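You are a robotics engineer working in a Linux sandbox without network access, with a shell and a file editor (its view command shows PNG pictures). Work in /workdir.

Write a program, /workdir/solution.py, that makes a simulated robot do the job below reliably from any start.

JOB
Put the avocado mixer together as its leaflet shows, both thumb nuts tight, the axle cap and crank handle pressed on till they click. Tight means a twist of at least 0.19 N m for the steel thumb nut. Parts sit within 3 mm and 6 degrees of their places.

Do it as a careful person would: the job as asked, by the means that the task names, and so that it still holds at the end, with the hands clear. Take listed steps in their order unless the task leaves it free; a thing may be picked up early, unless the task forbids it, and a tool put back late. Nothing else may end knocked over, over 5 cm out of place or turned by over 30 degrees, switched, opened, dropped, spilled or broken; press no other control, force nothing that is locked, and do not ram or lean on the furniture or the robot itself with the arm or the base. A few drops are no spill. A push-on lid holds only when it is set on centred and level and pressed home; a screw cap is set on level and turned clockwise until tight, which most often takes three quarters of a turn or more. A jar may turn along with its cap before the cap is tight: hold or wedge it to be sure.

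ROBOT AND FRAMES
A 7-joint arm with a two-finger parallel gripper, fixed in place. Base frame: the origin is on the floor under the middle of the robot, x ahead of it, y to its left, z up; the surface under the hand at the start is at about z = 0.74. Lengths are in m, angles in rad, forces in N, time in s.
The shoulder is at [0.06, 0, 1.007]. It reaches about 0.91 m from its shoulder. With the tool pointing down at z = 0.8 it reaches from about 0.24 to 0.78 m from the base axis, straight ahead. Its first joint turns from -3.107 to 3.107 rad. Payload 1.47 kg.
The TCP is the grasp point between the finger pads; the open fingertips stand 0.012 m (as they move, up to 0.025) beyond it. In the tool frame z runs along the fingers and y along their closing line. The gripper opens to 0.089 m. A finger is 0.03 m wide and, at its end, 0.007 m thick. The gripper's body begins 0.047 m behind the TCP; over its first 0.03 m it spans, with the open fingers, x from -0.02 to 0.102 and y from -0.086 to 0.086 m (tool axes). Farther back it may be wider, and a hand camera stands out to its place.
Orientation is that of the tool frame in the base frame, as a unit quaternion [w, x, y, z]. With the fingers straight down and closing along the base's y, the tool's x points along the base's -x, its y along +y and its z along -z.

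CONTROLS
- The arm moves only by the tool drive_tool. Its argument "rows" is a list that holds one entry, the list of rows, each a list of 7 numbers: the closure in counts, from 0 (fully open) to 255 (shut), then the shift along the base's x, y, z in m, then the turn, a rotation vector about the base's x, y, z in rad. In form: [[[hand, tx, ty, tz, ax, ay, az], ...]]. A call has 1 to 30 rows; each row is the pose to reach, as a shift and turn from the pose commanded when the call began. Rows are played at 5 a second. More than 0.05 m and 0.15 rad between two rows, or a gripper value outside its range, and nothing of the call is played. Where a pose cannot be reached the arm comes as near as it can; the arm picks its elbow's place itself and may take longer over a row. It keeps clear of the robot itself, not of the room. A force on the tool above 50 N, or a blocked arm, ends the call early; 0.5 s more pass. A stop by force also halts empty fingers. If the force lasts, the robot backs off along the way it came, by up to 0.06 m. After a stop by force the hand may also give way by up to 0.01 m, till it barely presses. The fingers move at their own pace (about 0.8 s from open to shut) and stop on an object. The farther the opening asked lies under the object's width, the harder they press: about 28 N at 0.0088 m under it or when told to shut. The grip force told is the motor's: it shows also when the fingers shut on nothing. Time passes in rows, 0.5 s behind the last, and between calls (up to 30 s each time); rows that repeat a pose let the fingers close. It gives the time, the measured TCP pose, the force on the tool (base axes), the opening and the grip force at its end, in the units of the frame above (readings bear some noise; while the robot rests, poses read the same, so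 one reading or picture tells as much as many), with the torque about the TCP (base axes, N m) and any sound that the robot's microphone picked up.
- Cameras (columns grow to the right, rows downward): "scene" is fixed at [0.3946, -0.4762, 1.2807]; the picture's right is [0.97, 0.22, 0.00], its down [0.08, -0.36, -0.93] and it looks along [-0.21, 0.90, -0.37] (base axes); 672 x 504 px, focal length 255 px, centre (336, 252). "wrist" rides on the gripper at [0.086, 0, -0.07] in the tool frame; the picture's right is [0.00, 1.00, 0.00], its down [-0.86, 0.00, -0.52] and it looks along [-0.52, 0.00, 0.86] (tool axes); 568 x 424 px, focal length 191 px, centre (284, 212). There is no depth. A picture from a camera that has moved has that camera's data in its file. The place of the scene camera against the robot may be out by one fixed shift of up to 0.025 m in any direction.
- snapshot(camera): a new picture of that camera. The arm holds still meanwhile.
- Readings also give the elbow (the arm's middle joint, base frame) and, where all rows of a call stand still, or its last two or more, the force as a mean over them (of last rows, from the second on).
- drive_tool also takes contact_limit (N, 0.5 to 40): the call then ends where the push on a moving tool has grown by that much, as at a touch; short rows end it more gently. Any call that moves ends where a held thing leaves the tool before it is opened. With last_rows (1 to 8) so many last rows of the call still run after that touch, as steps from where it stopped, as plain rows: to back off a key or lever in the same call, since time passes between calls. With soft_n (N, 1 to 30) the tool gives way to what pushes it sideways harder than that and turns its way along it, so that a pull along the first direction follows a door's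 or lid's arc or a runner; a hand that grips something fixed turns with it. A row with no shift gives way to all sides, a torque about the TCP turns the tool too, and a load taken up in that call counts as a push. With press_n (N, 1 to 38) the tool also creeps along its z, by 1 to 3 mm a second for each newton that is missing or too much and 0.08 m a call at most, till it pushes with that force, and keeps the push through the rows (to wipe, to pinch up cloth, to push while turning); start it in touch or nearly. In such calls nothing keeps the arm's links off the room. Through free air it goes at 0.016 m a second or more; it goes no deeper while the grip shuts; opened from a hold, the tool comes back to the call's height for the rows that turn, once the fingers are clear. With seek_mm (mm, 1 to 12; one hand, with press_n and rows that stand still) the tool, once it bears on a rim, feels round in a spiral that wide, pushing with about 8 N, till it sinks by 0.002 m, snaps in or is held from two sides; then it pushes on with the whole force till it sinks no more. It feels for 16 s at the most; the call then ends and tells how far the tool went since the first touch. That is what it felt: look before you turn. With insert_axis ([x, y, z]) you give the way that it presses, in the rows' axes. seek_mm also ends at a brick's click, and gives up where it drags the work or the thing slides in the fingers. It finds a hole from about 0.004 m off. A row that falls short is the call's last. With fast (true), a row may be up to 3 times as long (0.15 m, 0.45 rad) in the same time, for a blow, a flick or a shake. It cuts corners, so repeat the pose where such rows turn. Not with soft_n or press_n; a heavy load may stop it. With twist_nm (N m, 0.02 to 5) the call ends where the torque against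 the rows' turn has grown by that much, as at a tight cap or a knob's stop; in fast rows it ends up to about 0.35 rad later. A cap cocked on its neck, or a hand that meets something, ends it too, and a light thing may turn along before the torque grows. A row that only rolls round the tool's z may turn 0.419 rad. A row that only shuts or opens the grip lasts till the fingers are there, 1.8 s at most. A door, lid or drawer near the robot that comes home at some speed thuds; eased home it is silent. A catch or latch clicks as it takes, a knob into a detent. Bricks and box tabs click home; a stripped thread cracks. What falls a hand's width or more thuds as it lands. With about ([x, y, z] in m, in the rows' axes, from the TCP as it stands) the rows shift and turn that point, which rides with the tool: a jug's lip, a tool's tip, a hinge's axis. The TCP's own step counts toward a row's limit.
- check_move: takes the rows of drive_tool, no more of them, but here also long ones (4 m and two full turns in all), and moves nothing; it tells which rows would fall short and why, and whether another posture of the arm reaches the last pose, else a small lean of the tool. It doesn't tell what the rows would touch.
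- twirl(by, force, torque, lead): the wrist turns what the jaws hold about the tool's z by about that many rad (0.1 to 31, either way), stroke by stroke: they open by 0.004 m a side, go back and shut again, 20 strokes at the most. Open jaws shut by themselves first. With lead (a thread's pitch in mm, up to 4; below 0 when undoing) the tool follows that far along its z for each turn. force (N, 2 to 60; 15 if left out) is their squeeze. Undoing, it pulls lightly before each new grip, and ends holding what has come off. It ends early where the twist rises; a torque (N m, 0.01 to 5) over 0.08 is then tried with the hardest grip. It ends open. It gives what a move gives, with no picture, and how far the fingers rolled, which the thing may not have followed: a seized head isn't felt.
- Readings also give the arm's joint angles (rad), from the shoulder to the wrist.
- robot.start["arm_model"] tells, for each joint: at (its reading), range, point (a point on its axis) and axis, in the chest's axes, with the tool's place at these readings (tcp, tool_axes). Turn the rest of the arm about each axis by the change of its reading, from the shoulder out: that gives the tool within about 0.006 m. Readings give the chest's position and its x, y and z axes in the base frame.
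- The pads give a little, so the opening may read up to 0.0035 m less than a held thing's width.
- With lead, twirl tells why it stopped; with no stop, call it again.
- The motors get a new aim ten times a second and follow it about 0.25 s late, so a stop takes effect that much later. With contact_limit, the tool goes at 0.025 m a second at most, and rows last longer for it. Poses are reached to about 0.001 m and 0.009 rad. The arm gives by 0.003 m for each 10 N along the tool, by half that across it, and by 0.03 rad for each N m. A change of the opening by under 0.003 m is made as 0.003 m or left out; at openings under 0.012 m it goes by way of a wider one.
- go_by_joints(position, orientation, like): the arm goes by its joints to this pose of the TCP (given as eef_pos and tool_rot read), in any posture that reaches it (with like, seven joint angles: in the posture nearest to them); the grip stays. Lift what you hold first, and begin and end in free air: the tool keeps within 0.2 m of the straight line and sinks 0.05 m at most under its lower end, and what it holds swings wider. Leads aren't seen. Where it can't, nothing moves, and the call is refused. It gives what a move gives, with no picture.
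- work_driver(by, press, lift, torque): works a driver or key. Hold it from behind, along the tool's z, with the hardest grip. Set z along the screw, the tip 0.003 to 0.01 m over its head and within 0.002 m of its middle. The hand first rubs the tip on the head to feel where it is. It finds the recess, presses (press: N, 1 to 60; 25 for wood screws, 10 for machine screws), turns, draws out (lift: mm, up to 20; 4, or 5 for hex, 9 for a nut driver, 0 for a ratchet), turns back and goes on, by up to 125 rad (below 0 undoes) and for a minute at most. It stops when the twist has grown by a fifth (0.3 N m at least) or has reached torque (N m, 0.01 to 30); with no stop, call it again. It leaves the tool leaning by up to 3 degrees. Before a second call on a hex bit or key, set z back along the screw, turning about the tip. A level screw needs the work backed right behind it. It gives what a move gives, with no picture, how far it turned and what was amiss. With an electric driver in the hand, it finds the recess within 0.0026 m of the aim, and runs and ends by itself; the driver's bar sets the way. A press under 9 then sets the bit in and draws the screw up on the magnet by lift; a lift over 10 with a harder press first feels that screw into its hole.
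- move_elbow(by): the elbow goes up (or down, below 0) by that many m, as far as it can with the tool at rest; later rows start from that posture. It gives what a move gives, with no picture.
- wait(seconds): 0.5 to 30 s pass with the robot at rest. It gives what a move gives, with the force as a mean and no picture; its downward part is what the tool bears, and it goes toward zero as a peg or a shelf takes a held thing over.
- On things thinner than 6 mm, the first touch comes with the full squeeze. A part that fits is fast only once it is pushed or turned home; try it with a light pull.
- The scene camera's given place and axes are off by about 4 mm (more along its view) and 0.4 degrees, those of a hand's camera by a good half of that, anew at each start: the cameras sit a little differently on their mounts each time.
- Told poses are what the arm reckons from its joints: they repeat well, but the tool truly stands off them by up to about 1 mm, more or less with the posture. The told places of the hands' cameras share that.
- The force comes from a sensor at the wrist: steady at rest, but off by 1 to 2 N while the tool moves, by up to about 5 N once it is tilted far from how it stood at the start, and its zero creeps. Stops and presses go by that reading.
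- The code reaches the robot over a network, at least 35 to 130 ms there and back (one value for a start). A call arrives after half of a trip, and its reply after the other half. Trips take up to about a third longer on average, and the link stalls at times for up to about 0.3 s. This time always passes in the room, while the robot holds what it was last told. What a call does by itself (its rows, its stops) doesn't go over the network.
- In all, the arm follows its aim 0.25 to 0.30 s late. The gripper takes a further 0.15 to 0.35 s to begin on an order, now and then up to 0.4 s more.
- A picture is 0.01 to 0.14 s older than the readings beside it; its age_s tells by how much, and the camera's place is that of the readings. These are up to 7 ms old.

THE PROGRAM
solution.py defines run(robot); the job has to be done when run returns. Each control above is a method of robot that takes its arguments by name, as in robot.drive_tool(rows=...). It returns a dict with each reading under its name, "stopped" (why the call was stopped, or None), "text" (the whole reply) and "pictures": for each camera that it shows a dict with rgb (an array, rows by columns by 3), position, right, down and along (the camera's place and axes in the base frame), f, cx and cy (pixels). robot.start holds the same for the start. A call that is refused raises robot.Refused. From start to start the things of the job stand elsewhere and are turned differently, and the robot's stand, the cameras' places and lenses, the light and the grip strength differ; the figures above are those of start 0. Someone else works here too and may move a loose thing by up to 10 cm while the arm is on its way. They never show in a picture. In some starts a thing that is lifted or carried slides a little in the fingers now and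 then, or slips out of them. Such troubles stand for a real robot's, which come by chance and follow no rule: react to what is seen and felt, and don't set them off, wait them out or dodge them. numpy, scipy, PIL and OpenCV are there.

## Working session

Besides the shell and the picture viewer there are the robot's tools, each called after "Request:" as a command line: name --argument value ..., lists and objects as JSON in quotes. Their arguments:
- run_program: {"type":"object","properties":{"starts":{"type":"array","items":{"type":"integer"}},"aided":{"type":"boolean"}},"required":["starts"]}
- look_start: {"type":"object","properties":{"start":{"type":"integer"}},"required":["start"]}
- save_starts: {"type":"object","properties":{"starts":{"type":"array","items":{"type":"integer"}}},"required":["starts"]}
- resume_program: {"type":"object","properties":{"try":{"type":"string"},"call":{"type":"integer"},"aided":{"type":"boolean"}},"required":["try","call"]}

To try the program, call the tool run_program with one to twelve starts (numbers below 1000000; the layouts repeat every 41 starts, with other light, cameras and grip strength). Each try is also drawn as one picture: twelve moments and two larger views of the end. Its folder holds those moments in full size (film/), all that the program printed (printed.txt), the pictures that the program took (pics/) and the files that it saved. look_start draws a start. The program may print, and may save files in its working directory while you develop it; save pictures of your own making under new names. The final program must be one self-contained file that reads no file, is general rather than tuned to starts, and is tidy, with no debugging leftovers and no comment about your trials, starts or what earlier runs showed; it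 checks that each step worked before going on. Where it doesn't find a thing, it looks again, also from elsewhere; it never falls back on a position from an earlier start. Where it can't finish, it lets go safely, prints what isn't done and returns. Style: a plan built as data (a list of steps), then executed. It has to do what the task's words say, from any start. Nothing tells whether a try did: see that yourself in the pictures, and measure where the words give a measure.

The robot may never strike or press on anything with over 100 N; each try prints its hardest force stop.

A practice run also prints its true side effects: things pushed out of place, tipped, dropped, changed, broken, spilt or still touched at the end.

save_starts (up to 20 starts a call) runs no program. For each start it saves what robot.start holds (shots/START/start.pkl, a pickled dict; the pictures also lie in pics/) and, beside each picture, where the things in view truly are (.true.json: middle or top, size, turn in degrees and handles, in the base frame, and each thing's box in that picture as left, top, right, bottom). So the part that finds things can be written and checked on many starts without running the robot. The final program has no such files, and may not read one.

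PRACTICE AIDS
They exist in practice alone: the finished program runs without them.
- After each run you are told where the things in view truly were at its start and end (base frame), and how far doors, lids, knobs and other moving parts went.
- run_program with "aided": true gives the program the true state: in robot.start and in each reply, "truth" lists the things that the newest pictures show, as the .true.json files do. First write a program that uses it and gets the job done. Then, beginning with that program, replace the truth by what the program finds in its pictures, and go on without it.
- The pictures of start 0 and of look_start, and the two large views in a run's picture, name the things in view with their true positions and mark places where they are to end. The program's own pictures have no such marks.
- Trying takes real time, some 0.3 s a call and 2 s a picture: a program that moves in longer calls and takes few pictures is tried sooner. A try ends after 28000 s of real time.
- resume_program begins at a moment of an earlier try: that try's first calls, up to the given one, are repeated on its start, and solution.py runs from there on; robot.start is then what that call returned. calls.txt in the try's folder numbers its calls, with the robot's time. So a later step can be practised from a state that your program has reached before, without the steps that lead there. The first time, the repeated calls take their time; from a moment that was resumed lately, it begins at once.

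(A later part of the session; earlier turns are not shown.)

View /workdir/runs/069_start182/film.png

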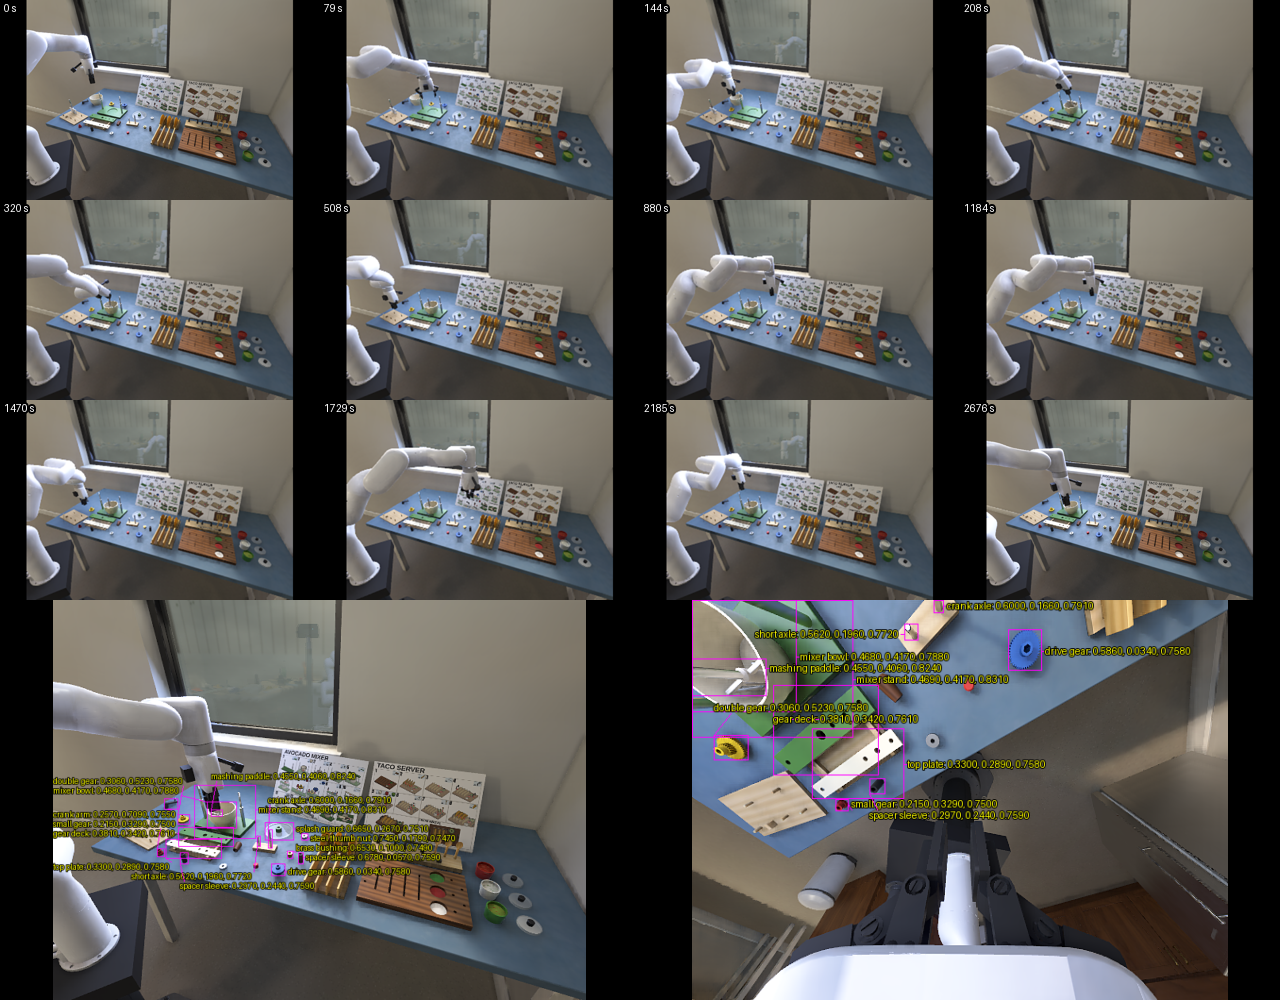

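```bash
cd /workdir/dev; wc -l src/*; cat src/*skills*
```

```text
   124 src/10_base.py
   118 src/20_shapes.py
   186 src/25_parts.py
   204 src/30_vision.py
   241 src/35_finder.py
   260 src/40_arm.py
   122 src/45_relief.py
   151 src/50_bench.py
    59 src/55_pilot.py
   311 src/60_eye.py
   338 src/70_grasp.py
   438 src/80_skills.py
    65 src/90_plan.py
  2617 total


# ---------------------------------------------------------------- doing the steps

SEATED = 1.5 * MM
THREAD = 1.1 * MM
SNUG, TIGHT = 0.11, 0.23
TWISTS = [(angle * DEG, np.zeros(3)) for angle in (7, -7, 14, -14, 21, -21, 28, -28, 0)]
HOPS = [(0, shift) for shift in (*circle(1.4, 0, count=6), *circle(2.8, 0, count=10), np.zeros(3))]


@dataclass
class Step:
    """A part goes straight down to a place (mm) on another. It first meets that part entry mm above the place.
    yaw: its turn (deg) on the stand; keyed: it has to match the hexagon that it goes on.
    finish: the Fitter's method that brings it home, from up to short mm above its place.
    nearer: the stand is first drawn nearer, into the room that the earlier parts have left.
    wiggle: it would topple beside its hole, so it is felt to be in that before it is let go."""
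    part: str
    onto: str
    place: tuple
    entry: float
    yaw: float = 0
    keyed: bool = False
    finish: str = None
    short: float = 0
    nearer: bool = False
    wiggle: bool = False


class Fitter:
    """Carries out the steps."""

    def __init__(self, robot):
        self.arm, self.bench = Arm(robot), Bench()
        self.pilot, self.planner = Pilot(self.arm, self.bench), Planner(self.bench)
        self.eye = Eye(self.pilot)
        self.spin = 0

    def prepare(self):
        """Finds everything and brings the stand within reach, with its crank end to the robot."""
        arm, eye, stand = self.arm, self.eye, self.bench.stand
        if abs(arm.reply["joint angles"][2]) > 1.5:
            arm.reset_posture()
        arm.move(arm.aim.at(max(arm.aim.p[2], SURVEY_HEIGHT)))
        arm.unwind(1.0)
        eye.find_stand()
        eye.take_stock()
        eye.calibrate()
        eye.inspect(reach=8 * MM)
        self.draw_near()
        if abs(wrap(stand.pose.yaw - azimuth(stand.pose.p) + 150 * DEG)) > 90 * DEG:
            stand.pose = stand.pose.turned(UP * HALF)

    def draw_near(self):
        for _ in range(9):
            pulls = plan_pulls(self.bench) if overreach(self.bench.stand.pose) > 15 * MM else []
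            log("pulls", "%.0f" % (overreach(self.bench.stand.pose) / MM), [(side, round(angle / DEG)) for side, angle in pulls])  #D
            if not (pulls and self.drag(pulls)):
                return

    def drag(self, pulls):
        """Makes the first few pulls at the stand. Returns whether a post could be held for them."""
        arm, stand, (side, first) = self.arm, self.bench.stand, pulls[0]
        kindred = itertools.takewhile(lambda pull: pull[0] == side and abs(wrap(pull[1] - first)) < 70 * DEG, pulls[:4])
        shifts = [PULL * heading(angle) for _, angle in kindred]
        tool = pulling_pose(self.bench, side, sum(shifts))
        if not tool:
            return False
        arm.order_opening(30 * MM)
        self.pilot.go_over(tool)
        if self.pilot.descend(tool, 5):
            arm.set_opening(0)
            zero, start = arm.rest(), arm.here.p
            path = [tool.shifted(shift) for shift in np.cumsum(shifts, 0)]
            arm.touch(path[-1], 20, path[:-1])
            log("   dragged", arm.force.round(1), arm.reply["ft_torque"], arm.stop[:40], "w %.1f" % (arm.opening / MM))  #D
            arm.push(0, zero)
            log("   DRAG", side, stand.pose.p[:2].round(4), "%.1f" % (stand.pose.yaw / DEG), (arm.here.p - start)[:2].round(4), "tool %.0f" % (lean_of(tool)[1] / DEG))  #D
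            for _ in range(4):
                self.bench.move_stand(trailed(stand.pose, side, flat(arm.here.p - start) / 4))
            arm.set_opening(30 * MM)
        arm.lift(0.065)
        self.eye.inspect(reach=20 * MM)
        log("   DRAGGED", stand.pose.p[:2].round(4), "%.1f" % (stand.pose.yaw / DEG))  #D
        return True

    def close_on(self, part, grasp):
        """Shuts the fingers on a part; on a fallen shaft, with their tips skimming the table.
        Returns the part's pose in the tool frame."""
        arm, pilot, tool = self.arm, self.pilot, part.pose @ grasp.tool
        tips = tool(finger_skin(grasp.width))[:, 2].min() - TABLE
        goal = tool.shifted(UP * (0.6 * MM - tips)) if part.home and tips < 4 * MM else tool
        arm.order_opening(grasp.opened)
        pilot.go_over(tool)
        if not self.eye.still_there(part):
            raise Trouble("it has been moved")
        if not pilot.descend(goal, 5) and np.linalg.norm(arm.here.p - goal.p) > 2.5 * MM:
            part.note_miss(tool)
            raise Trouble("the fingers met something on their way down")
        miss = (tool.p - arm.here.p) @ tool.R * (1, 0, 1)
        arm.set_opening(0)
        log("   picked w %.1f" % (arm.opening / MM), (miss / MM).round(1), arm.force.round(1))  #D
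        if not max(grasp.width - 4 * MM, 2 * MM) < arm.opening < grasp.width + 3 * MM:
            arm.set_opening(grasp.opened)
            part.note_miss(tool)
            raise Trouble("the fingers did not close on it as they should")
        return grasp.tool.inverse().shifted(miss)

    def pick(self, part, grasp):
        self.pilot.carry(part, grasp, self.close_on(part, grasp))
        part.failed.append(part.pose @ grasp.tool)
        part.pose, part.absent, part.handled, self.arm.clicked = None, [], True, False
        if not self.arm.lift(0.028):
            raise Trouble("it does not come up")
        part.failed.pop()

    def tell_ends(self, part):
        """The ends of a fallen shaft look alike, so one is pinched to feel whether it is the thin one.
        Returns whether there was room for that; a spot where a grasp has failed has none."""
        if any(np.linalg.norm(failed.p - part.middle) < 0.07 for failed in part.failed):
            return False
        poses = [part.pose, end_over_end(part, part.pose)]
        for part.pose, other in (poses, poses[::-1]):
            grasp = self.planner.to_pinch(part, part.thin_end)
            if grasp:
                self.close_on(part, grasp)
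                part.pose = part.pose if self.arm.opening < grasp.width + 0.4 * MM else other
                self.arm.set_opening(grasp.opened)
                self.arm.lift(0.03)
                return True
        part.pose = poses[0]
        return False

    def let_go(self, opening):
        """Opens the fingers, and notes the part where it was."""
        part = self.pilot.part
        part.pose = self.arm.here @ self.pilot.hold
        part.last_seen = part.middle
        self.pilot.carry(None)
        self.arm.set_opening(opening)

    def put_down(self, tool):
        """Sets the part in the fingers on the table, with the tool in that pose or higher."""
        grasp = self.pilot.grasp
        self.pilot.go_over(tool)
        self.pilot.descend(tool.shifted(-UP * 0.7 * MM), 4)
        self.let_go(grasp.opened)
        self.arm.lift(0.03)

    def turn_over(self, part):
        """Topples a bar that lies face down, or else moves it to where there is room for that."""
        topple = self.planner.to_topple(part)[1]
        plan = topple or self.planner.to_toppling_site(part)
        if not plan:
            self.eye.survey(4 * DEG)
            raise Trouble("there is no room to turn it over")
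        self.pick(part, plan[0])
        self.put_down(plan[1])
        part.pose = None if topple else part.pose

    def barred_parts(self):
        """The parts that the growing mixer will bar: small ones far behind it, and bars close beside it."""
        bench = self.bench
        return [part for part in bench.known() if part.spare and not part.home and (
            np.linalg.norm(part.middle - bench.stand.pose.p) < 0.105 if is_bar(part)
            else radius(part.middle) > 0.66 and bench.behind_stand(part.middle))]

    def bring_forward(self, part):
        self.eye.locate(part)
        plan = self.planner.to_table(part, part.rests, HIT)
        if plan:
            self.pick(part, plan[0])
            self.put_down(plan[1])

    def fetch(self, part, step):
        """Picks a part up for its step, first setting it upright or nearer if need be.
        Returns the turn that it will have on its seat."""
        for moves in range(5):
            self.eye.locate(part)
            if part.face_down:
                self.turn_over(part)
                continue
            sure = not part.thin_end or part.pose.tilt < 45 * DEG or self.tell_ends(part) or moves > 2
            seat, rests = self.seat_for(step)[0], part.rests if sure else part.rests[:1]
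            plan = sure and self.planner.to_seat(part, seat, step.entry * MM, MILD)
            if sure and not plan and (part.home or moves > (0 if part.pose.tilt < 25 * DEG else 2)):
                plan = self.planner.to_seat(part, seat, step.entry * MM, STEEP)
            held = part.home and not part.handled
            detour = None if plan or held else self.planner.to_table(part, rests, np.inf if moves else HIT, seat)
            plan = plan or detour or self.planner.to_seat(part, seat, step.entry * MM, STEEP)
            if not plan:
                part.note_miss(part.pose)
                self.eye.survey(4 * DEG)
                self.draw_near()
                break
            grasp, tool = plan
            self.pick(part, grasp)
            if not detour:
                return wrap((tool @ grasp.tool.inverse()).yaw - seat.yaw)
            self.put_down(tool)
        raise Trouble("there is no way to take it to its place")

    def seat_for(self, step, spin=0.0):
        """A part's pose on its seat, and how far to the side of that its way down begins."""
        stand, onto, place = self.bench.stand, self.bench.parts[step.onto], np.array(step.place) * MM
        point = at_height(onto.pose(place), stand.pose((onto.seat or Pose())(place))[2])
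        yaw = stand.pose.yaw + step.yaw * DEG
        yaw += wrap(onto.pose.yaw - yaw, HEX) if step.keyed else 0
        return upright(point, yaw + spin), flat(onto.pose.axis) * step.entry * MM

    def bring(self, step, again):
        """Takes the part in the fingers over its seat and lowers it.
        Returns how high it is left, or None if it met nothing."""
        pilot, eye = self.pilot, self.eye
        for look in range(2):
            seat, lead = self.seat_for(step, self.spin)
            pilot.go_over((seat @ pilot.hold.inverse()).shifted(lead + UP * (step.entry + 6) * MM))
            if eye.stand_stayed(eye.check_hold()) or look:
                break
            eye.inspect()
        remedies = [TWISTS] * step.keyed + [HOPS] + [None] * (again or not pilot.part.home)
        return self.lower(step, seat @ pilot.hold.inverse(), lead, remedies)

    def lower(self, step, goal, lead, remedies):
        arm, entry, enough = self.arm, step.entry * MM, SEATED + step.short * MM

        def gap():
            return arm.here.p[2] - goal.p[2]

        def misses(pose, via=()):
            return arm.touch(pose.at(goal.p[2] - 9 * MM), 6, via) and (arm.force - zero)[2] < 2.5

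        self.pilot.descend(goal.shifted(lead + UP * (entry + 5 * MM)), 6)
        zero = arm.rest()
        missed = misses(goal, [goal.shifted(lead + UP * max(entry - 3 * MM, 0))])
        for _ in range(12):
            log("   gap %.1f" % (gap() / MM), ((arm.here.p - goal.p)[:2] / MM).round(1), (arm.force - zero).round(1), "clicked" * arm.clicked)  #D
            if missed or gap() < enough:
                break
            before = gap()
            for _ in range(2):
                arm.push(5 if step.wiggle else 10, zero)
            if before - gap() < 0.8 * MM:
                if not remedies:
                    break
                self.probe(remedies.pop(0), zero, min(2.5 * MM, gap() - enough + 0.5 * MM))
            missed = gap() > enough and misses(arm.aim)
        if np.linalg.norm(arm.force - zero) > 3:
            arm.push(1, zero)
        return None if missed or gap() < -12 * MM else gap()

    def probe(self, offsets, zero, drop):
        """Sets the part down anew at these (turn, shift) offsets till it drops by that much.
        Without any, the arm feels round by itself, which can lever a shaft out of the fingers."""
        arm = self.arm
        if not offsets:
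            return self.seek(zero)
        level = arm.here.p[2]
        arm.push(0, zero)
        start, axis = arm.aim.at(level), (arm.here @ self.pilot.hold).p
        for angle, shift in offsets:
            tried = start.turned(UP * angle, axis).shifted(shift)
            if not angle or reachable(tried):
                arm.play(through([arm.aim, arm.aim.at(level + 2 * MM), tried.shifted(UP * 2 * MM)]))
                arm.touch(tried.shifted(-UP * 8 * MM), 4 if self.pilot.part.home else 6, stride=2.5 * MM)
                log("   twist", round(angle / DEG), (shift[:2] / MM).round(1), "%.1f" % ((arm.here.p[2] - start.p[2]) / MM))  #D
                if arm.here.p[2] < level - drop:
                    return

    def seek(self, zero):
        self.arm.push(3, zero)
        self.arm.play([self.arm.aim] * 5, press_n=10, seek_mm=4, insert_axis=[0, 0, -1])
        log("   seek", self.arm.stop[:70])  #D
        self.arm.push(3, zero)

    def in_hole(self):
        """Whether the shaft in the fingers meets a wall on both sides."""
        middle, side, forces = self.arm.aim, self.arm.aim.R[:, 1], []
        for way in (-1, 1):
            self.arm.play([middle.shifted(way * 1.9 * MM * side)] * 4)
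            forces.append(self.arm.force @ side)
        self.arm.play([middle])
        log("   wiggle", np.round(forces, 1))  #D
        return forces[0] - forces[1] > 2

    def press(self, part, opening, till_click=False):
        """Presses a part down with the fingertips till it is home or clicks. Returns whether it did."""
        arm, home = self.arm, self.bench.stand.pose(part.seat(part.shape.peak))
        arm.lift(0.02)
        tool = self.planner.to_press(at_height(home, part.top[2]), opening)
        if not tool:
            raise Trouble("there is no room to press it home")
        arm.set_opening(opening)
        self.pilot.go_over(tool)
        self.pilot.descend(tool.shifted(UP * 5 * MM), 6)
        zero, force, done = arm.rest(), 14, False
        arm.touch(tool.shifted(-UP * 15 * MM), 5)
        for _ in range(30):
            before = arm.here.p[2]
            arm.push(force, zero)
            gap = arm.here.p[2] - tool.p[2] + part.top[2] - home[2]
            log("   press", force, "gap %.1f" % (gap / MM), (arm.force - zero).round(1), "clicked" * arm.clicked)  #D
            stalled = before - arm.here.p[2] < 0.4 * MM and (arm.force - zero)[2] > force - 4
            done = arm.clicked if till_click else stalled and gap < 0.3 * MM
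            if done or (stalled and force > 40):
                break
            force += 7 * stalled
        arm.push(0, zero)
        part.pose = self.bench.stand.pose @ part.seat
        return done

    def press_in(self, part):
        self.press(part, 13.5 * MM)

    def click_on(self, part):
        part.fast = self.arm.clicked or self.press(part, 0, till_click=True)
        if not part.fast:
            raise Trouble("it did not click")

    def screw_on(self, nut):
        """Turns a nut down in strokes, each as long as there is room for, and tightens it."""
        arm, stroke = self.arm, self.planner.to_screw(nut)
        if not stroke:
            raise Trouble("there is no room to turn it")
        (start, angle), axis = stroke, self.bench.stand.pose(nut.seat.p)
        opened, swing = (nut.grips[0].width + 7) * MM, 0.35 if start.axis[2] < -0.999 else 0.14
        log("   stroke %.0f from %.0f lean %.0f" % (angle / DEG, wrist_turn(start) / DEG, 180 - start.tilt / DEG))  #D

        def strokes(first, last, step, sink=0.0):
            angles = np.linspace(first, last, int(np.ceil(abs(last - first) / step)) + 1)[1:]
            return [start.turned(-UP * a, axis).shifted(-UP * sink * (0.6 + a / FULL)) for a in angles]

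        def grip():
            arm.set_opening(0)
            if arm.opening < 22 * MM:
                raise Trouble("it is not on its post")

        def go_back(gone):
            arm.set_opening(opened)
            arm.follow(line(arm.aim, start.turned(-UP * gone, axis)) + strokes(gone, 0, swing))

        def run_down():
            """A quick stroke. Returns whether the torque stopped it."""
            grip()
            arm.play(strokes(0, angle, swing, THREAD), twist_nm=SNUG)
            gone, stopped = wrap(lean_of(start)[1] - lean_of(arm.aim)[1] - angle / 2) + angle / 2, "torque" in arm.stop
            log("   turn %.0f" % (gone / DEG), stopped, arm.torque[2], arm.force.round(1))  #D
            go_back(gone)
            return stopped

        def tighten():
            """A slow stroke, in which the fingers slip in the end. Returns the torque that the nut bore before that."""
            by, zero, torques = min(angle, 56 * DEG), arm.torque[2], []
            grip()
            for pose in strokes(0, by, 7 * DEG, THREAD):
                arm.play([pose])
                torques.append(arm.torque[2] - zero)
            log("   tighten", zero, np.round(torques, 2))  #D
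            go_back(by)
            return max(torques[:-2])

        arm.lift(0.015)
        self.pilot.go_over(start)
        if not self.pilot.descend(start, 5):
            raise Trouble("the fingers met something beside it")
        zero = arm.rest()
        grip()
        centring = flat(arm.rest() - zero) / SIDE_STIFFNESS
        start, axis = start.shifted(centring), axis + centring
        for _ in range(int(9 * FULL / angle)):
            if run_down() and any(tighten() > TIGHT for _ in range(2)):
                nut.pose, nut.fast = self.bench.stand.pose @ nut.seat, True
                return
        raise Trouble("it does not get tight")

    def place(self, part, step):
        """Takes a part to its seat and lets it go there; one that sticks is lifted off and tried again."""
        if self.pilot.part is not part:
            self.spin = self.fetch(part, step)
        for again, last in ((False, False), (True, False), (True, True)):
            gap = self.bring(step, again)
            down = gap is not None and gap < max(SEATED + step.short * MM, last * (step.entry - 3) * MM)
            if down and (not step.wiggle or self.in_hole()):
                self.let_go(self.pilot.grasp.eased)
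                part.seat = self.bench.stand.pose.inverse() @ upright(self.seat_for(step)[0].p, part.pose.yaw)
                return
            self.arm.lift((step.entry + 8) * MM - (gap or 0))
            self.eye.inspect(self.bench.stand.pose.inverse()(self.seat_for(step)[0].p)[0], 5 * MM)
        raise Trouble("it does not go on")

    def sits(self, part, seat, short=0.0):
        """Whether a part is on a seat, given in the stand's frame, by feel or else by sight. Notes the outcome."""
        stand = self.bench.stand
        views = self.eye.inspect(0.7 * seat.p[0])
        guide = part.seat and part.name in GUIDES and part.pose
        pose = upright(stand.pose(seat.p), (guide or stand.pose @ seat).yaw)
        part.seat = seat if part.fast or self.eye.seated(part, pose, views, short) else None
        if part.seat:
            part.pose = guide or pose
        return bool(part.seat)

    def fit(self, step):
        """Does one step and checks it. A part that was let go or lost over the stand may already be in place."""
        part, stand = self.bench.parts[step.part], self.bench.stand
        if not (part.fast or self.pilot.part) and part.last_seen is not None and self.bench.over_stand(part.last_seen):
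            seat = part.seat or stand.pose.inverse() @ self.seat_for(step)[0]
            if self.sits(part, seat, step.short * MM) and not step.finish:
                return
        if step.nearer and not (part.seat or self.pilot.part):
            self.draw_near()
        if not part.seat:
            self.place(part, step)
        if step.finish and not part.fast:
            getattr(self, step.finish)(part)
        self.arm.lift(0.025)
        if not self.sits(part, part.seat):
            raise Trouble("it does not sit in its place")

    def recover(self):
        """Frees the hand: a part that is still held is set down on a bare spot, or else where it came from.
        Where a part has slipped down its shaft, the fingers have shut on that, so they open before they rise."""
        arm, pilot, part = self.arm, self.pilot, self.pilot.part
        if part and not arm.held_width and (arm.opening < 2 * MM or pilot.astride()):
            source = pilot.source
            self.let_go(pilot.grasp.eased)
            part.pose = source if np.linalg.norm(flat(part.middle - source(part.shape.middle))) < 0.02 else None
        elif part:
            arm.lift(0.02)
            self.put_down(self.planner.out_of_hand(part, pilot.grasp, arm.here.p) or pilot.source @ pilot.grasp.tool)
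        arm.lift(0.02)

    def withdraw(self):
        """Takes the empty hand up and back from the mixer."""
        self.recover()
        outward = azimuth(self.arm.aim.p)
        rest = pointing_down(at_height(SHOULDER + 0.38 * heading(outward), SURVEY_HEIGHT), outward)
        self.pilot.go_over(within_reach(rest), down=True)
```

```bash
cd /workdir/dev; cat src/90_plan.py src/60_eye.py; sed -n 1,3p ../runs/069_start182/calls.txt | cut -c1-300
```

```text
# ---------------------------------------------------------------- the leaflet

PLAN = [
    Step("bowl", "stand", (0, 0, 10), 4),
    Step("paddle", "stand", (0, 0, 14), 22),
    Step("splash guard", "paddle", (0, 0, 66), 74),
    Step("gear deck", "stand", (0, 0, 112), 70),
    Step("bushing", "paddle", (0, 0, 100), 40, finish="press_in", short=7.5, nearer=True),
    Step("short axle", "gear deck", (32, 0, 2), 10, wiggle=True),
    Step("crank axle", "gear deck", (64, 0, 1.5), 10, wiggle=True),
    Step("small gear", "paddle", (0, 0, 118), 22, keyed=True),
    Step("double gear", "short axle", (0, 0, 10), 43),
    Step("drive gear", "crank axle", (0, 0, 10.5), 81, keyed=True),
    Step("first sleeve", "stand", (-POST, 0, 124), 58),
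    Step("second sleeve", "stand", (POST, 0, 124), 58),
    Step("top plate", "stand", (0, 0, 162), 43),
    Step("first nut", "stand", (-POST, 0, 168), 14, finish="screw_on", short=7),
    Step("second nut", "stand", (POST, 0, 168), 14, finish="screw_on", short=7),
    Step("crank arm", "crank axle", (0, 0, 54.5), 37, yaw=180, keyed=True),
    Step("handle", "crank arm", (52, 0, 25.5), 16.5, finish="click_on", short=6),
    Step("cap", "crank axle", (0, 0, 80.5), 10.5, finish="click_on", short=4),
]
TRIES = 12


def attempt(fitter, subject, action, *arguments):
    """Tries an action a few times, freeing the hand after each trouble. Returns the last trouble, or None."""
    troubles = (Trouble, ValueError, fitter.arm.robot.Refused)
    for _ in range(TRIES):
        try:
            return action(*arguments)
        except troubles as error:
            trouble = error
            print(f"Trouble with the {subject}: {trouble}.")  #F
            log("  TROUBLE", error)  #D
        for _ in range(2):
            try:
                fitter.recover()
                break
            except troubles:
                log("  TROUBLE in recover")  #D
                continue
    return trouble


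def run(robot):
    fitter = Fitter(robot)
    left = list(PLAN)
    trouble = None if dev_resume(fitter, left) else attempt(fitter, "stand", fitter.prepare)  #D
    trouble = attempt(fitter, "stand", fitter.prepare)  #F
    for part in [] if trouble else fitter.barred_parts():
        attempt(fitter, part.name, fitter.bring_forward, part)
    while left and not trouble:
        dev_step(fitter, left)  #D
        trouble = attempt(fitter, left[0].part, fitter.fit, left[0])
        if not trouble:
            left.pop(0)
    attempt(fitter, "hand", fitter.withdraw)
    dev_end(fitter)  #D
    if left:
        print(f"Stopped at the {left[0].part}: {trouble}. Not fitted: {', '.join(step.part for step in left)}.")
    else:
        print("The mixer is put together.")


# ---------------------------------------------------------------- looking

CAMERA = np.array([0.086, 0.0, -0.07])
ANY_HAND = hand_skin(14 * MM, 50 * MM, FULL_OPENING)
CLOSE = (3, 2, 1.5, 1.5)
SURVEY_HEIGHT = 1.04
SURVEY_RINGS = ((0.42, 90, (62, -22), 4), (0.63, -90, (-58, 30), 5))


def first_direction(views):
    """The azimuth at which the views show green things on the blue table."""
    chart = Chart(SHOULDER, 0.9, 0.01)
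    green, table = (cv2.blur(chart.shares(views, colour, [TABLE + 0.01])[0], (size, size))
                    for colour, size in (("green", 15), ("table", 41)))
    return azimuth(chart.places().reshape(-1, 3)[np.argmax(green * table)])


class Eye:
    """Takes pictures with the hand camera and keeps the bench true to them."""

    def __init__(self, pilot):
        self.pilot, self.arm, self.bench = pilot, pilot.arm, pilot.bench
        self.correction = Pose()
        self.direction = first_direction([View(picture) for picture in self.arm.robot.start["pictures"].values()])
        self.overview = []

    def shoot(self, with_load=False):
        screens = [(hand_shape(self.arm.opening), self.arm.here)]
        if self.pilot.part and not with_load:
            screens.append((self.pilot.part.bulk, self.arm.here @ self.pilot.hold))
        return View(self.arm.robot.snapshot(camera="wrist")["pictures"]["wrist"], self.correction, screens)

    def raised(self, tool, relief):
        """The pose, raised till the hand is well clear at any opening."""
        points = np.vstack([tool(self.pilot.loaded(ANY_HAND)), forearm_skin(tool)])
        return tool.shifted(UP * max(0, relief.depth(relief.wide, points) + 13 * MM))

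    def viewpoint(self, point, yaw, beyond, height, relief):
        """A tool pose with the camera that high over a point and that far beyond it, or as near to that as can be.
        Where a mast is in the way, the hand is turned so that the wrist stays ahead of it."""
        def poses(side):
            for pitch, back in ((0, 0), (14, 0), (28, 0.035), (42, 0.08)):
                level = pointing_down(np.zeros(3), side, pitch * DEG)
                camera = point + (beyond - back) * heading(side) + height * UP
                yield self.raised(level.shifted(camera - level(CAMERA)), relief)

        for tool in poses(yaw):
            if stretch(tool) < ARM_REACH:
                break
        if not clear_of_masts(tool):
            sides = yaw + np.sign(azimuth(point)) * np.arange(6) * 25 * DEG
            tool = next((other for side in sides for other in poses(side) if reachable(other)), tool)
        return within_reach(self.raised(within_reach(tool), relief))

    def shoot_from(self, tools):
        views = []
        for tool in tools:
            self.pilot.go_over(tool, down=True)
            views.append(self.shoot())
        return views

    def look_from(self, point, bearings, distance, height):
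        """Views of a point from that far off in these directions."""
        relief, outward = self.bench.relief(), azimuth(point)
        stations = [(point + distance * heading(outward + roll), outward + np.clip(roll, -2, 2))
                    for roll in np.sort(wrap(bearings - outward))]
        return self.shoot_from(self.viewpoint(station, yaw, 0, height, relief) for station, yaw in stations)

    def look_at(self, point, height=0.125):
        """Two views of a point: from above and aslant, or both from its free side if it lies beside the mixer."""
        relief, outward, away = self.bench.relief(), azimuth(point), self.bench.away_from_mixer(point)
        if away is not None:
            return self.look_from(point, away + np.array([35, -35]) * DEG, 0.08, height)
        side = np.sign(wrap(lean_of(self.arm.aim)[1] - outward)) or 1
        return self.shoot_from(self.viewpoint(point, outward + way * 35 * DEG, beyond, height, relief)
                               for way, beyond in ((side, 0.055), (-side, 0.0)))

    def look_about(self, point):
        """Views of the table round a point, or from all sides of the mixer if that is near."""
        stand = self.bench.stand.pose
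        if self.bench.away_from_mixer(at_height(point, TABLE)) is None:
            return self.look_at(at_height(point, TABLE), 0.25)
        return self.look_from(stand.p, stand.yaw + np.array([35, 145, -145, -35]) * DEG, 0.17, 0.3)

    def look_round(self):
        """Views of the whole table."""
        relief = self.bench.relief()
        tools = [pointing_down(at_height(SHOULDER + r * heading(az), SURVEY_HEIGHT), az + roll * DEG)
                 for r, roll, ends, count in SURVEY_RINGS
                 for az in np.linspace(*np.clip(self.direction + np.array(ends) * DEG, -SWEEP, SWEEP), count)]
        self.overview = self.shoot_from(within_reach(self.raised(tool, relief)) for tool in tools)
        self.bench.note_table(self.overview)

    def find_stand(self):
        stand = self.bench.stand
        for direction in (self.direction, 45 * DEG, -45 * DEG, 110 * DEG, -110 * DEG):
            self.direction = direction
            self.look_round()
            score, pose = self.bench.search(stand, self.overview, SHOULDER + 0.45 * heading(direction), 0.6)
            if score > 0.08:
                break
        else:
            raise Trouble("the stand is nowhere to be seen")
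        if abs(wrap(azimuth(pose.p) - self.direction)) > 15 * DEG:
            self.direction = azimuth(pose.p)
            self.look_round()
        things = [(stand.shape, pose, np.array([4, 4, 0.01, 0.01, 0.01, 2]))]
        self.correction = calibrate(things, best_views(self.overview, pose.p, 5))
        self.apply_correction(self.overview)
        level = upright(at_height(pose.p, TABLE), pose.yaw)
        stand.pose = refine(stand.shape, level, best_views(self.overview, pose.p, 5), ON_TABLE)

    def apply_correction(self, views):
        for view in views:
            view.pose = view.told @ self.correction

    def take_stock(self):
        """Finds all loose things in the overview and maps the rest."""
        for part in self.bench.known(self.bench.stand):
            if not part.seat:
                part.pose = None
        self.bench.find_missing(self.overview, SHOULDER + 0.45 * heading(self.direction), 0.6)
        self.bench.note_ground(self.overview)

    def survey(self, shift):
        """Looks over the whole table anew, from places that are shifted by that angle."""
        self.direction += shift
        self.look_round()
        self.take_stock()

    def calibrate(self):
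        """Finds the camera's offset by rolling the hand close over a bar."""
        bench, stand = self.bench, self.bench.stand
        for bar in (bench.parts["top plate"], bench.parts["gear deck"]):
            if bar.pose and radius(bar.middle) < 0.68:
                relief, outward = bench.relief(), azimuth(bar.middle)
                tools = [pointing_down(bar.middle + 0.06 * UP, outward + roll * DEG) for roll in (-135, -45, 45, 135)]
                views = self.shoot_from(within_reach(self.raised(tool, relief)) for tool in tools)
                if self.examine(bar, views):
                    things = [(stand.shape, stand.pose, np.array(ON_TABLE)),
                              (bar.shape, bar.pose, np.array([3, 3, 3, 2, 2, 2]))]
                    self.correction = calibrate(things, views + best_views(self.overview, stand.pose.p, 6))
                    return self.apply_correction(self.overview)

    def examine(self, part, views):
        """Measures a part where it is thought to be. Returns whether it is there."""
        bench, spot = self.bench, part.middle
        others = nearby(bench.screens(part), spot)
        if (part.home or (part.handled and bench.over_stand(spot))) and part.pose.tilt < 10 * DEG:
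            turns = [part.pose.turned(UP * angle * DEG) for angle in (range(-6, 7, 3) if part.period == HALF else [0])]
            rough = slide(part.shape, turns, views, grid(12 * MM, 1 * MM), others)
            part.pose = measure(part, rough, views, others, [part.pose.p[2]])
            shown = likeness(part, part.pose, views, others) > (0.12 if part.home else 0.05)
        else:
            views = bench.past_mixer(views) if spot[2] < LOW else views
            rough = [pose for _, pose in itertools.islice(bench.candidates(part, views, spot, 0.025, spots=2), 4)]
            rough.append(settle(part, part.pose, views, others))
            poses = [measure(part, pose, views, others, [TABLE, *part.ledges]) for pose in rough]
            part.pose = max(poses, key=lambda pose: close_likeness(part, pose, views, others))
            score = likeness(part, part.pose, views, others)
            log("   search", part.name, "%.2f" % score)  #D
            shown = score > 0.5 or (score > 0.2 and not self.mistaken(part, score, views))
        part.fit = agreement(part.shape, part.pose, views, others)
        if part.marks and part.handled:
            part.face_down = agreement(part.marks, part.pose, views, others, grid(1.5 * MM, 0.5 * MM)).max() < 0.2
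            log("   marks %.2f" % agreement(part.marks, part.pose, views, others, grid(1.5 * MM, 0.5 * MM)).max())  #D
        return shown and part.fit > 0.27

    def mistaken(self, part, score, views):
        """Whether another loose part fits better where this one is thought to be; that one is then noted there."""
        spot, kept, part.pose = part.middle, part.pose, None
        rivals = [rival for rival in self.bench.parts.values() if rival.colour == part.colour
                  and rival.shape is not part.shape and rival.grips and not (rival.seat or rival.home)]
        found = [(rival, *self.bench.search(rival, views, spot, 0.015, spots=[1])) for rival in rivals]
        part.pose = kept
        for rival, better, pose in found:
            if better > 1.1 * score and np.linalg.norm(pose(rival.shape.middle) - spot) < 0.015:
                rival.pose, rival.absent = pose, []
                return True
        return False

    def relocate(self, part, views, centre, reach):
        """Looks for a part round a point; one that came in a holder is first sought by that."""
        bench = self.bench
        part.pose = None
        if part.home and not part.handled:
            bench.find_holder(bench.parts[part.home[0]], views, centre, reach + 0.05)
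        else:
            score, pose = bench.search(part, views, centre, reach, spots=(20 if part.handled else 7, 30))
            part.pose = pose if score > 0.06 else None

    def locate(self, part):
        """Finds the exact pose of a loose part, looking ever more widely if it isn't where it was."""
        around = []
        for attempt in range(10):
            if attempt in (1, 2, 3) and part.last_seen is not None:
                around = around or self.look_about(part.last_seen)
                self.relocate(part, around, part.last_seen, 0.15 * attempt)
            elif attempt in (5, 8):
                part.absent, part.handled = [], part.handled or attempt == 8
                self.survey((5 if attempt == 5 else -10) * DEG)
            elif attempt:
                self.relocate(part, self.overview, SHOULDER + 0.45 * heading(self.direction), 0.6)
            if part.pose:
                spot = part.middle
                if self.examine(part, self.look_at(at_height(spot, part.pose(part.shape.corners)[:, 2].max()))):
                    return self.bench.claim(part)
                log("   not at", part.name, spot.round(3), attempt)  #D
                part.pose, part.last_seen = None, spot if attempt == 0 else part.last_seen
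                part.absent += [spot] if attempt else []
        raise Trouble("it is nowhere to be seen")

    def still_there(self, part):
        """Whether a new picture shows the part where it was measured.
        A place that was doubted and then measured again holds."""
        views, others = [self.shoot()], nearby(self.bench.screens(part), part.middle)
        shifts = grid(8 * MM, 0.8 * MM)
        scores = agreement(part.shape, part.pose, views, others, shifts)
        close = scores[np.linalg.norm(shifts, axis=1) < 2.5 * MM].max()
        log("   there? %.2f of %.2f, fit %.2f" % (close, scores.max(), part.fit), (shifts[scores.argmax()] / MM).round(1))  #D
        if close > max(0.85 * scores.max(), 0.45 * part.fit):
            return True
        before, part.doubted = part.doubted, part.middle
        return before is not None and np.linalg.norm(before - part.middle) < 2 * MM

    def check_hold(self):
        """Corrects the pose of the part in the fingers, if it has slid or turned.
        Edges behind the part can mislead, so a change is judged from a second height as well."""
        pilot, arm, tool = self.pilot, self.arm, self.arm.here
        shape, pivot, believed = pilot.part.shape, pilot.grasp.contact, tool @ pilot.hold
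        options = [(1.1, believed.shifted(UP * rise * MM)) for rise in (-1, 0, 1)]
        options += [(1, believed.shifted(UP * rise * MM)) for rise in (*range(-15, -2), 3, 4, 5)]
        options += [(0.925, believed.turned(tool.R[:, 1] * sign * angle * DEG, believed(pivot)).shifted(UP * rise * MM))
                    for sign in (1, -1) for angle in (3, 4.5, 6, 8, 10, 13, 16, 20) for rise in (0, -6)]
        holds, scores = [(bias, tool.inverse() @ pose) for bias, pose in options], 0
        for again in (False, True):
            view, shifts = self.shoot(with_load=True), grid(1.5 * MM, 0.75 * MM)
            scores += np.array([bias * agreement(shape, arm.here @ hold, [view], shifts=shifts).max()
                                for bias, hold in holds])
            log("   hold %.2f %.2f" % (scores[:3].max() / 1.1 / (1 + again), scores[3:].max() / (1 + again)), *[(((q(pivot) - believed(pivot)) @ tool.R / MM).round(1), (turn_vector(q.R @ believed.R.T) @ tool.R / DEG).round(1)) for q in [options[3 + scores[3:].argmax()][1]]][0], "again" * again)  #D
            if again or scores.argmax() < 3:
                break
            arm.lift(0.025)
        pose = arm.here @ (holds[scores.argmax()][1] if scores.argmax() >= 3 else pilot.hold)
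        if pilot.grasp.grip.wall:
            pose = refine(shape, pose, [view], (1, 2, 0.5, 2, 2, 0.3), pivot=pivot, axes=tool.R, reaches=CLOSE)
        pilot.hold = arm.here.inverse() @ pose
        view.clear &= 1 - view.outline([(pilot.part.bulk, pose)])
        return view

    def stand_fit(self, pose, views):
        fitted = [(part.shape, pose @ part.seat) for part in self.bench.fitted()]
        return agreement(self.bench.stand.shape, pose, views, fitted)

    def stand_stayed(self, view):
        stand = self.bench.stand
        scores = [self.stand_fit(stand.pose.shifted(shift), [view]) for shift in grid(1.5 * MM, 1.5 * MM)]
        log("   stand stayed? %.2f of %.2f" % (max(scores), stand.fit))  #D
        return max(scores) > 0.5 * stand.fit

    def track_stand(self, views, reach=3 * MM):
        """Measures the stand anew, and seeks it farther off if it isn't within reach of where it was."""
        bench, stand = self.bench, self.bench.stand
        fitted = [(part.shape, part.pose) for part in bench.fitted()]
        angles = np.linspace(-1, 1, 2 * int(reach / (2 * MM)) + 1) * reach / 0.12
        turns = [stand.pose.turned(UP * angle) for angle in angles]
        rough = slide(stand.shape, turns, views, grid(reach, 1.5 * MM), fitted)
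        pose = refine(stand.shape, rough, views, ON_TABLE, fitted)
        if self.stand_fit(pose, views) < 0.7 * stand.fit:
            found = matches(stand, views, stand.pose.p, 0.14, {TABLE: bench.searched}, [], 3)
            poses = [upright(at_height(other.p, TABLE), pose.yaw + wrap(other.yaw - pose.yaw, HALF))
                     for _, other in found]
            pose = max([pose] + [refine(stand.shape, other, views, ON_TABLE) for other in poses],
                       key=lambda option: self.stand_fit(option, views))
        jump = np.linalg.norm(pose(stand.shape.corners) - stand.pose(stand.shape.corners), axis=1).max()
        bench.move_stand(pose if jump > 1.2 * MM or not stand.fit else stand.pose.towards(pose, 0.5))
        stand.fit = self.stand_fit(stand.pose, views)
        log("   stand jump %.1f fit %.2f" % (jump / MM, stand.fit))  #D

    def inspect(self, x=0.0, reach=3 * MM):
        """Looks at the stand, about x along it, and measures it and the parts on it that guide others."""
        bench, stand = self.bench, self.bench.stand
        top = max([TABLE + 0.12] + [part.top[2] for part in bench.fitted()])
        views = self.look_at(at_height(stand.pose(EX * x), top), 0.13)
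        self.track_stand(views, reach)
        for part in bench.fitted():
            if part.name in GUIDES:
                swings = np.arange(-60, 61, 1.5) * DEG if part.name == "crank arm" else [0]
                starts = [upright(stand.pose(part.seat.p), part.pose.yaw + swing) for swing in swings]
                start = slide(part.shape, starts, views, np.zeros((1, 3)), bench.screens(part))
                spread = (0.7, 0.7, 0.7, 1, 1, 5) if part.name != "gear deck" else (0.7, 0.7, 0.7, 0.5, 0.2, 0.3)
                part.pose = refine(part.shape, start, views, spread, bench.screens(part), np.zeros(3), reaches=CLOSE)
        return views

    def seated(self, part, seat, views, short=0.0):
        """Whether the views show a part on its seat, or at most that much short of it.
        Otherwise it is noted where they show it."""
        others = nearby(self.bench.screens(part), seat.p)
        starts = [slide(part.shape, [seat], views, np.arange(*heights)[:, None] * MM * UP, others)
                  for heights in ((-4, 3), (3, 80))]
        spread = (1.5, 1.5, 2, 2, 2, 4 if part.period else 0.01)
        poses = [refine(part.shape, pose, views, spread, others) for pose in starts]
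        scores = [agreement(part.shape, pose, views, others) for pose in poses]
        best = int(scores[1] > 1.15 * scores[0])
        log("   seated? %.2f %.2f" % tuple(scores), *(((p.p - seat.p) / MM).round(1) for p in poses), "tilt %.1f" % (poses[best].tilt / DEG))  #D
        shown = scores[best] > 0.26 and colour_shares(part, poses[best], views)[0, 0] > 0.18
        part.pose, part.fit = poses[best] if shown else None, scores[best]
        off, allowed = poses[best](part.shape.peak) - seat(part.shape.peak), 2.3 * MM + 0.02 * part.shape.height + short
        return shown and np.hypot(*off[:2]) < 3.5 * MM and off[2] < allowed and part.pose.tilt < 6 * DEG
1 1.0 s drive_tool
2 3.3 s drive_tool
3 6.4 s drive_tool
```

View /workdir/runs/069_start187/film.png

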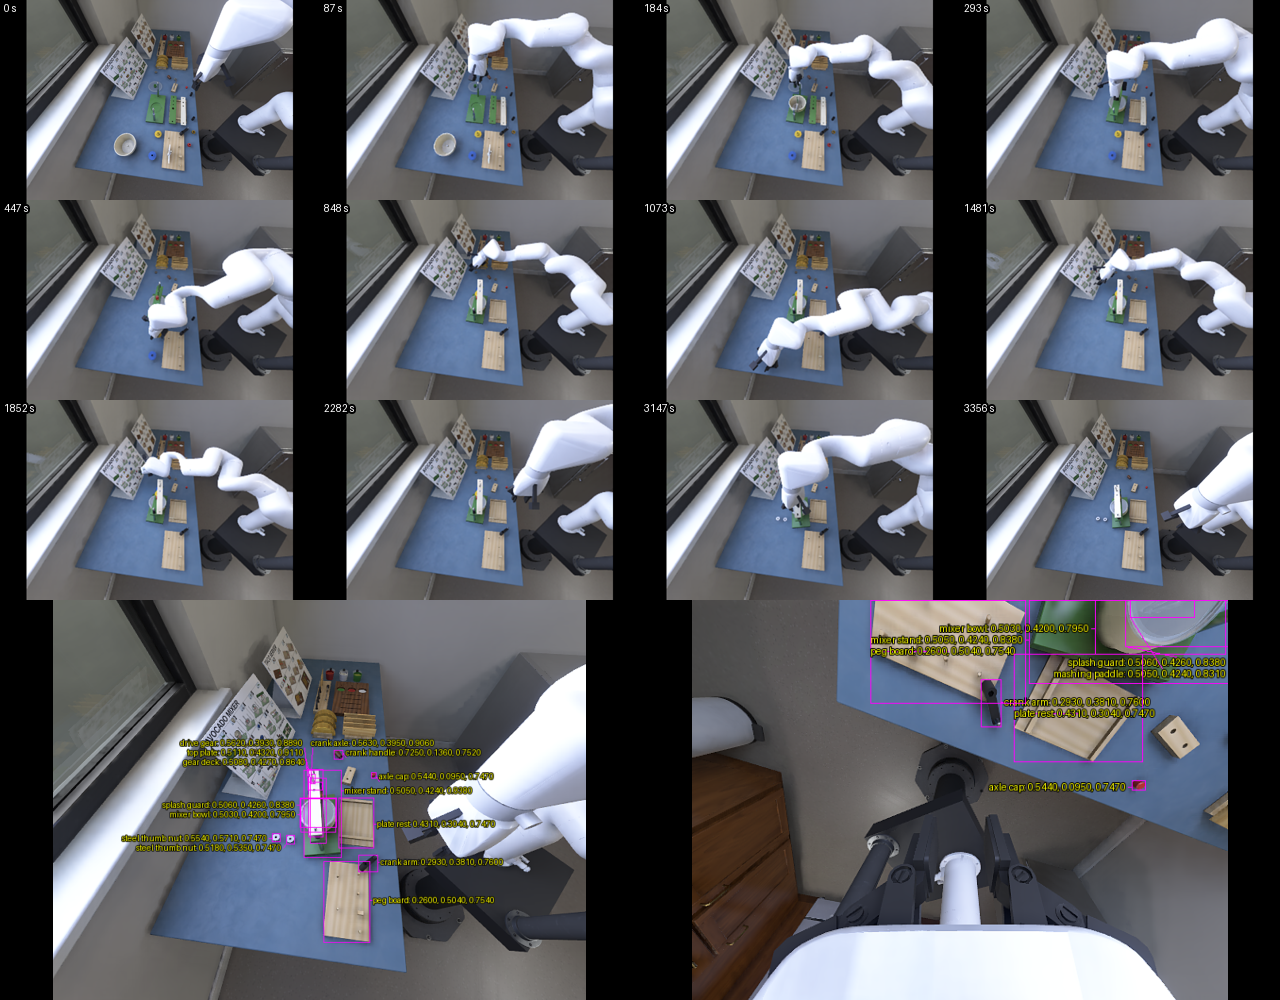

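```bash
cd /workdir/dev; cat pv.py; cat rl.py; grep snapshot ../runs/069_start182/calls.txt | awk '$2>230 && $2<460 {printf "%s(%d) ", $1, $2}'; echo; echo; grep snapshot ../runs/069_start187/calls.txt | awk '$2>720 && $2<1000 {printf "%s(%d) ", $1, $2}'; echo; cat ../runs/069_start182/printed.txt | head -3
```

```text
# pv.py RUN FIRSTPIC n n n : crops of the run's pictures (FIRSTPIC = p-number of the first snapshot in the folder)
from rl import *
run,first,*ks=sys.argv[1:]; fs=[f for f in files(run) if not f.split('/')[-1].startswith('000')]
ims=[cv2.imread(fs[int(k)-int(first)]+'.png')[20:330,104:464] for k in ks]
while len(ims)%3: ims.append(ims[0]*0)
cv2.imwrite('/tmp/a.png',np.vstack([np.hstack(ims[i:i+3]) for i in range(0,len(ims),3)]))
# helpers for looking at a run's pictures: pic(run,n) is the n-th snapshot (p-number in the log)
from tf import *
def files(run): return [f[:-4] for f in sorted(glob.glob(f'/workdir/runs/{run}/pics/*wrist.png'),key=lambda f:int(f.split('/')[-1].split('_')[0]))]
def state(run,k):
    s=pickle.load(open(f'/workdir/runs/{run}/state{k}.pkl','rb')); B=Bench(); M=np.load(f'/workdir/runs/{run}/maps.npz')
    B.top,B.bare,B.searched,B.ground=(M[k] for k in('top','bare','searched','ground'))
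    P=lambda r:r and Pose(*r)
    for n,(po,se,h,fit,ls) in s['parts'].items():
        p=B.parts[n]; p.pose,p.seat,p.handled,p.fit,p.last_seen=P(po),P(se),h,fit,ls
    return B,P(s['corr']),s
def view(run,n,corr=Pose(),op=.03,extra=(),first=0):
    fs=files(run); p=load(fs[n-first-(0 if fs[0].split('/')[-1].startswith('000') else 1)]); t=View(p).told@MOUNT.inverse()
    v=View(p,corr,[(hand_shape(op),t),*extra]); v.tool=t; return v
def room_pic(B,extra=()):
    im=np.zeros(B.top.shape+(3,),np.uint8); im[B.top]=(70,70,70); im[B.bare]=(90,120,200); im[B.ground>TABLE+.001]=(200,120,60); im[B.ground>TABLE+.03]=(255,60,60)
    im[covered(B.bulks())>0]=(60,200,60)
    for r in (.25,.64,.7,.8): cv2.circle(im,WORLD.cells(SHOULDER)[::-1].tolist(),int(r/WORLD.step),(255,255,255),1)
    return im[420:,420:][::-1,::-1]
def shots(run):
    f=open(f'/workdir/runs/{run}/shots.pkl','rb'); out={}
    while True:
        try: p,c,t=pickle.load(f); out[p]=(c,t)
        except EOFError: return out
143(272) 145(276) 147(279) 149(281) 202(378) 204(381) 206(385) 208(387) 

453(770) 455(773) 461(784) 463(787) 465(789) 467(792) 469(795) 475(804) 477(807) 479(812) 481(816) 483(820) 486(824) 488(829) 490(832) 492(839) 495(844) 497(848) 500(854) 502(860) 504(863) 506(868) 508(870) 510(872) 512(874) 515(881) 517(883) 519(885) 521(887) 523(889) 525(911) 528(917) 530(924) 533(931) 535(937) 538(944) 542(953) 544(956) 546(958) 548(960) 551(968) 553(970) 555(972) 557(974) 559(977) 561(997) 
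Trouble with the paddle: it does not sit in its place.
Trouble with the paddle: it is nowhere to be seen.
Trouble with the paddle: it is nowhere to be seen.
```

```bash
cd /workdir/dev; cat > pc.py <<'E'
# pc.py RUN call call ... : crops of the run's pictures by call number
import sys,cv2,numpy as np
run,*ks=sys.argv[1:]
ims=[]
for k in ks:
    im=cv2.imread(f'/workdir/runs/{run}/pics/{int(k):03d}_wrist.png')[0:330,84:484].copy(); cv2.putText(im,k,(4,16),0,.55,(0,255,255),2); ims.append(im)
while len(ims)%3: ims.append(ims[0]*0)
cv2.imwrite('/tmp/a.png',np.vstack([np.hstack(ims[i:i+3]) for i in range(0,len(ims),3)]))
E
grep snapshot ../runs/069_start182/calls.txt | awk '$2>150 && $2<560 {printf "%s(%d) ", $1, $2}'; echo; sed -n 112,202p ../runs/069_start182/calls.txt | awk '{printf "%s:%s:%s ", $1,$2,substr($4,1,4)}'
```

```text
66(150) 71(160) 73(162) 80(176) 82(179) 84(182) 86(185) 88(189) 93(198) 95(200) 143(272) 145(276) 147(279) 149(281) 202(378) 204(381) 206(385) 208(387) 250(467) 253(471) 257(476) 259(479) 261(480) 263(483) 265(496) 267(499) 269(507) 271(511) 273(528) 275(531) 278(537) 280(539) 282(541) 284(543) 287(550) 289(553) 291(555) 293(557) 295(559) 
112:230.5:driv 113:231.6:driv 114:233.1:driv 115:234.2:driv 116:235.7:driv 117:236.8:driv 118:238.3:driv 119:239.4:driv 120:241.0:driv 121:242.1:driv 122:243.5:driv 123:244.6:driv 124:246.1:driv 125:247.2:driv 126:248.7:driv 127:249.8:driv 128:251.3:driv 129:252.4:driv 130:253.9:driv 131:255.0:driv 132:256.5:driv 133:257.6:driv 134:259.1:driv 135:260.2:driv 136:261.7:driv 137:262.9:driv 138:264.6:driv 139:266.3:driv 140:268.0:driv 141:269.5:driv 142:272.6:driv 143:272.7:snap 144:275.9:driv 145:276.0:snap 146:279.3:driv 147:279.4:snap 148:281.4:driv 149:281.6:snap 150:287.6:driv 151:288.7:wait 152:290.6:driv 153:292.3:driv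 154:294.0:driv 155:295.7:driv 156:296.8:driv 157:298.2:driv 158:299.3:driv 159:300.8:driv 160:301.9:driv 161:303.5:driv 162:304.5:driv 163:306.1:driv 164:307.1:driv 165:308.6:driv 166:309.7:driv 167:311.2:driv 168:312.3:driv 169:313.9:driv 170:314.9:driv 171:316.4:driv 172:317.5:driv 173:319.0:driv 174:320.1:driv 175:321.7:driv 176:322.8:driv 177:324.4:driv 178:325.4:driv 179:327.0:driv 180:328.1:driv 181:329.6:driv 182:330.7:driv 183:332.3:driv 184:333.3:driv 185:334.8:driv 186:335.9:driv 187:337.4:driv 188:338.5:driv 189:340.1:driv 190:341.4:driv 191:343.1:driv 192:344.7:driv 193:346.4:driv 194:363.3:driv 195:365.0:driv 196:366.2:driv 197:367.9:driv 198:369.6:driv 199:371.3:driv 200:373.8:driv 201:378.3:driv 202:378.4:snap 
```

```bash
cd /workdir/dev; python pc.py 069_start182 80 82 84 88 93 95 143 145 147 149 202 204
```

```text
[ WARN:0@0.055] global loadsave.cpp:275 findDecoder imread_('/workdir/runs/069_start182/pics/084_wrist.png'): can't open/read file: check file path/integrity
Traceback (most recent call last):
  File "/workdir/dev/pc.py", line 6, in <module>
    im=cv2.imread(f'/workdir/runs/{run}/pics/{int(k):03d}_wrist.png')[0:330,84:484].copy(); cv2.putText(im,k,(4,16),0,.55,(0,255,255),2); ims.append(im)
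       ~~~~~~~~~~~~~~~~~~~~~~~~~~~~~~~~~~~~~~~~~~~~~~~~~~~~~~~~~~~~~~^^^^^^^^^^^^^^
TypeError: 'NoneType' object is not subscriptable
```

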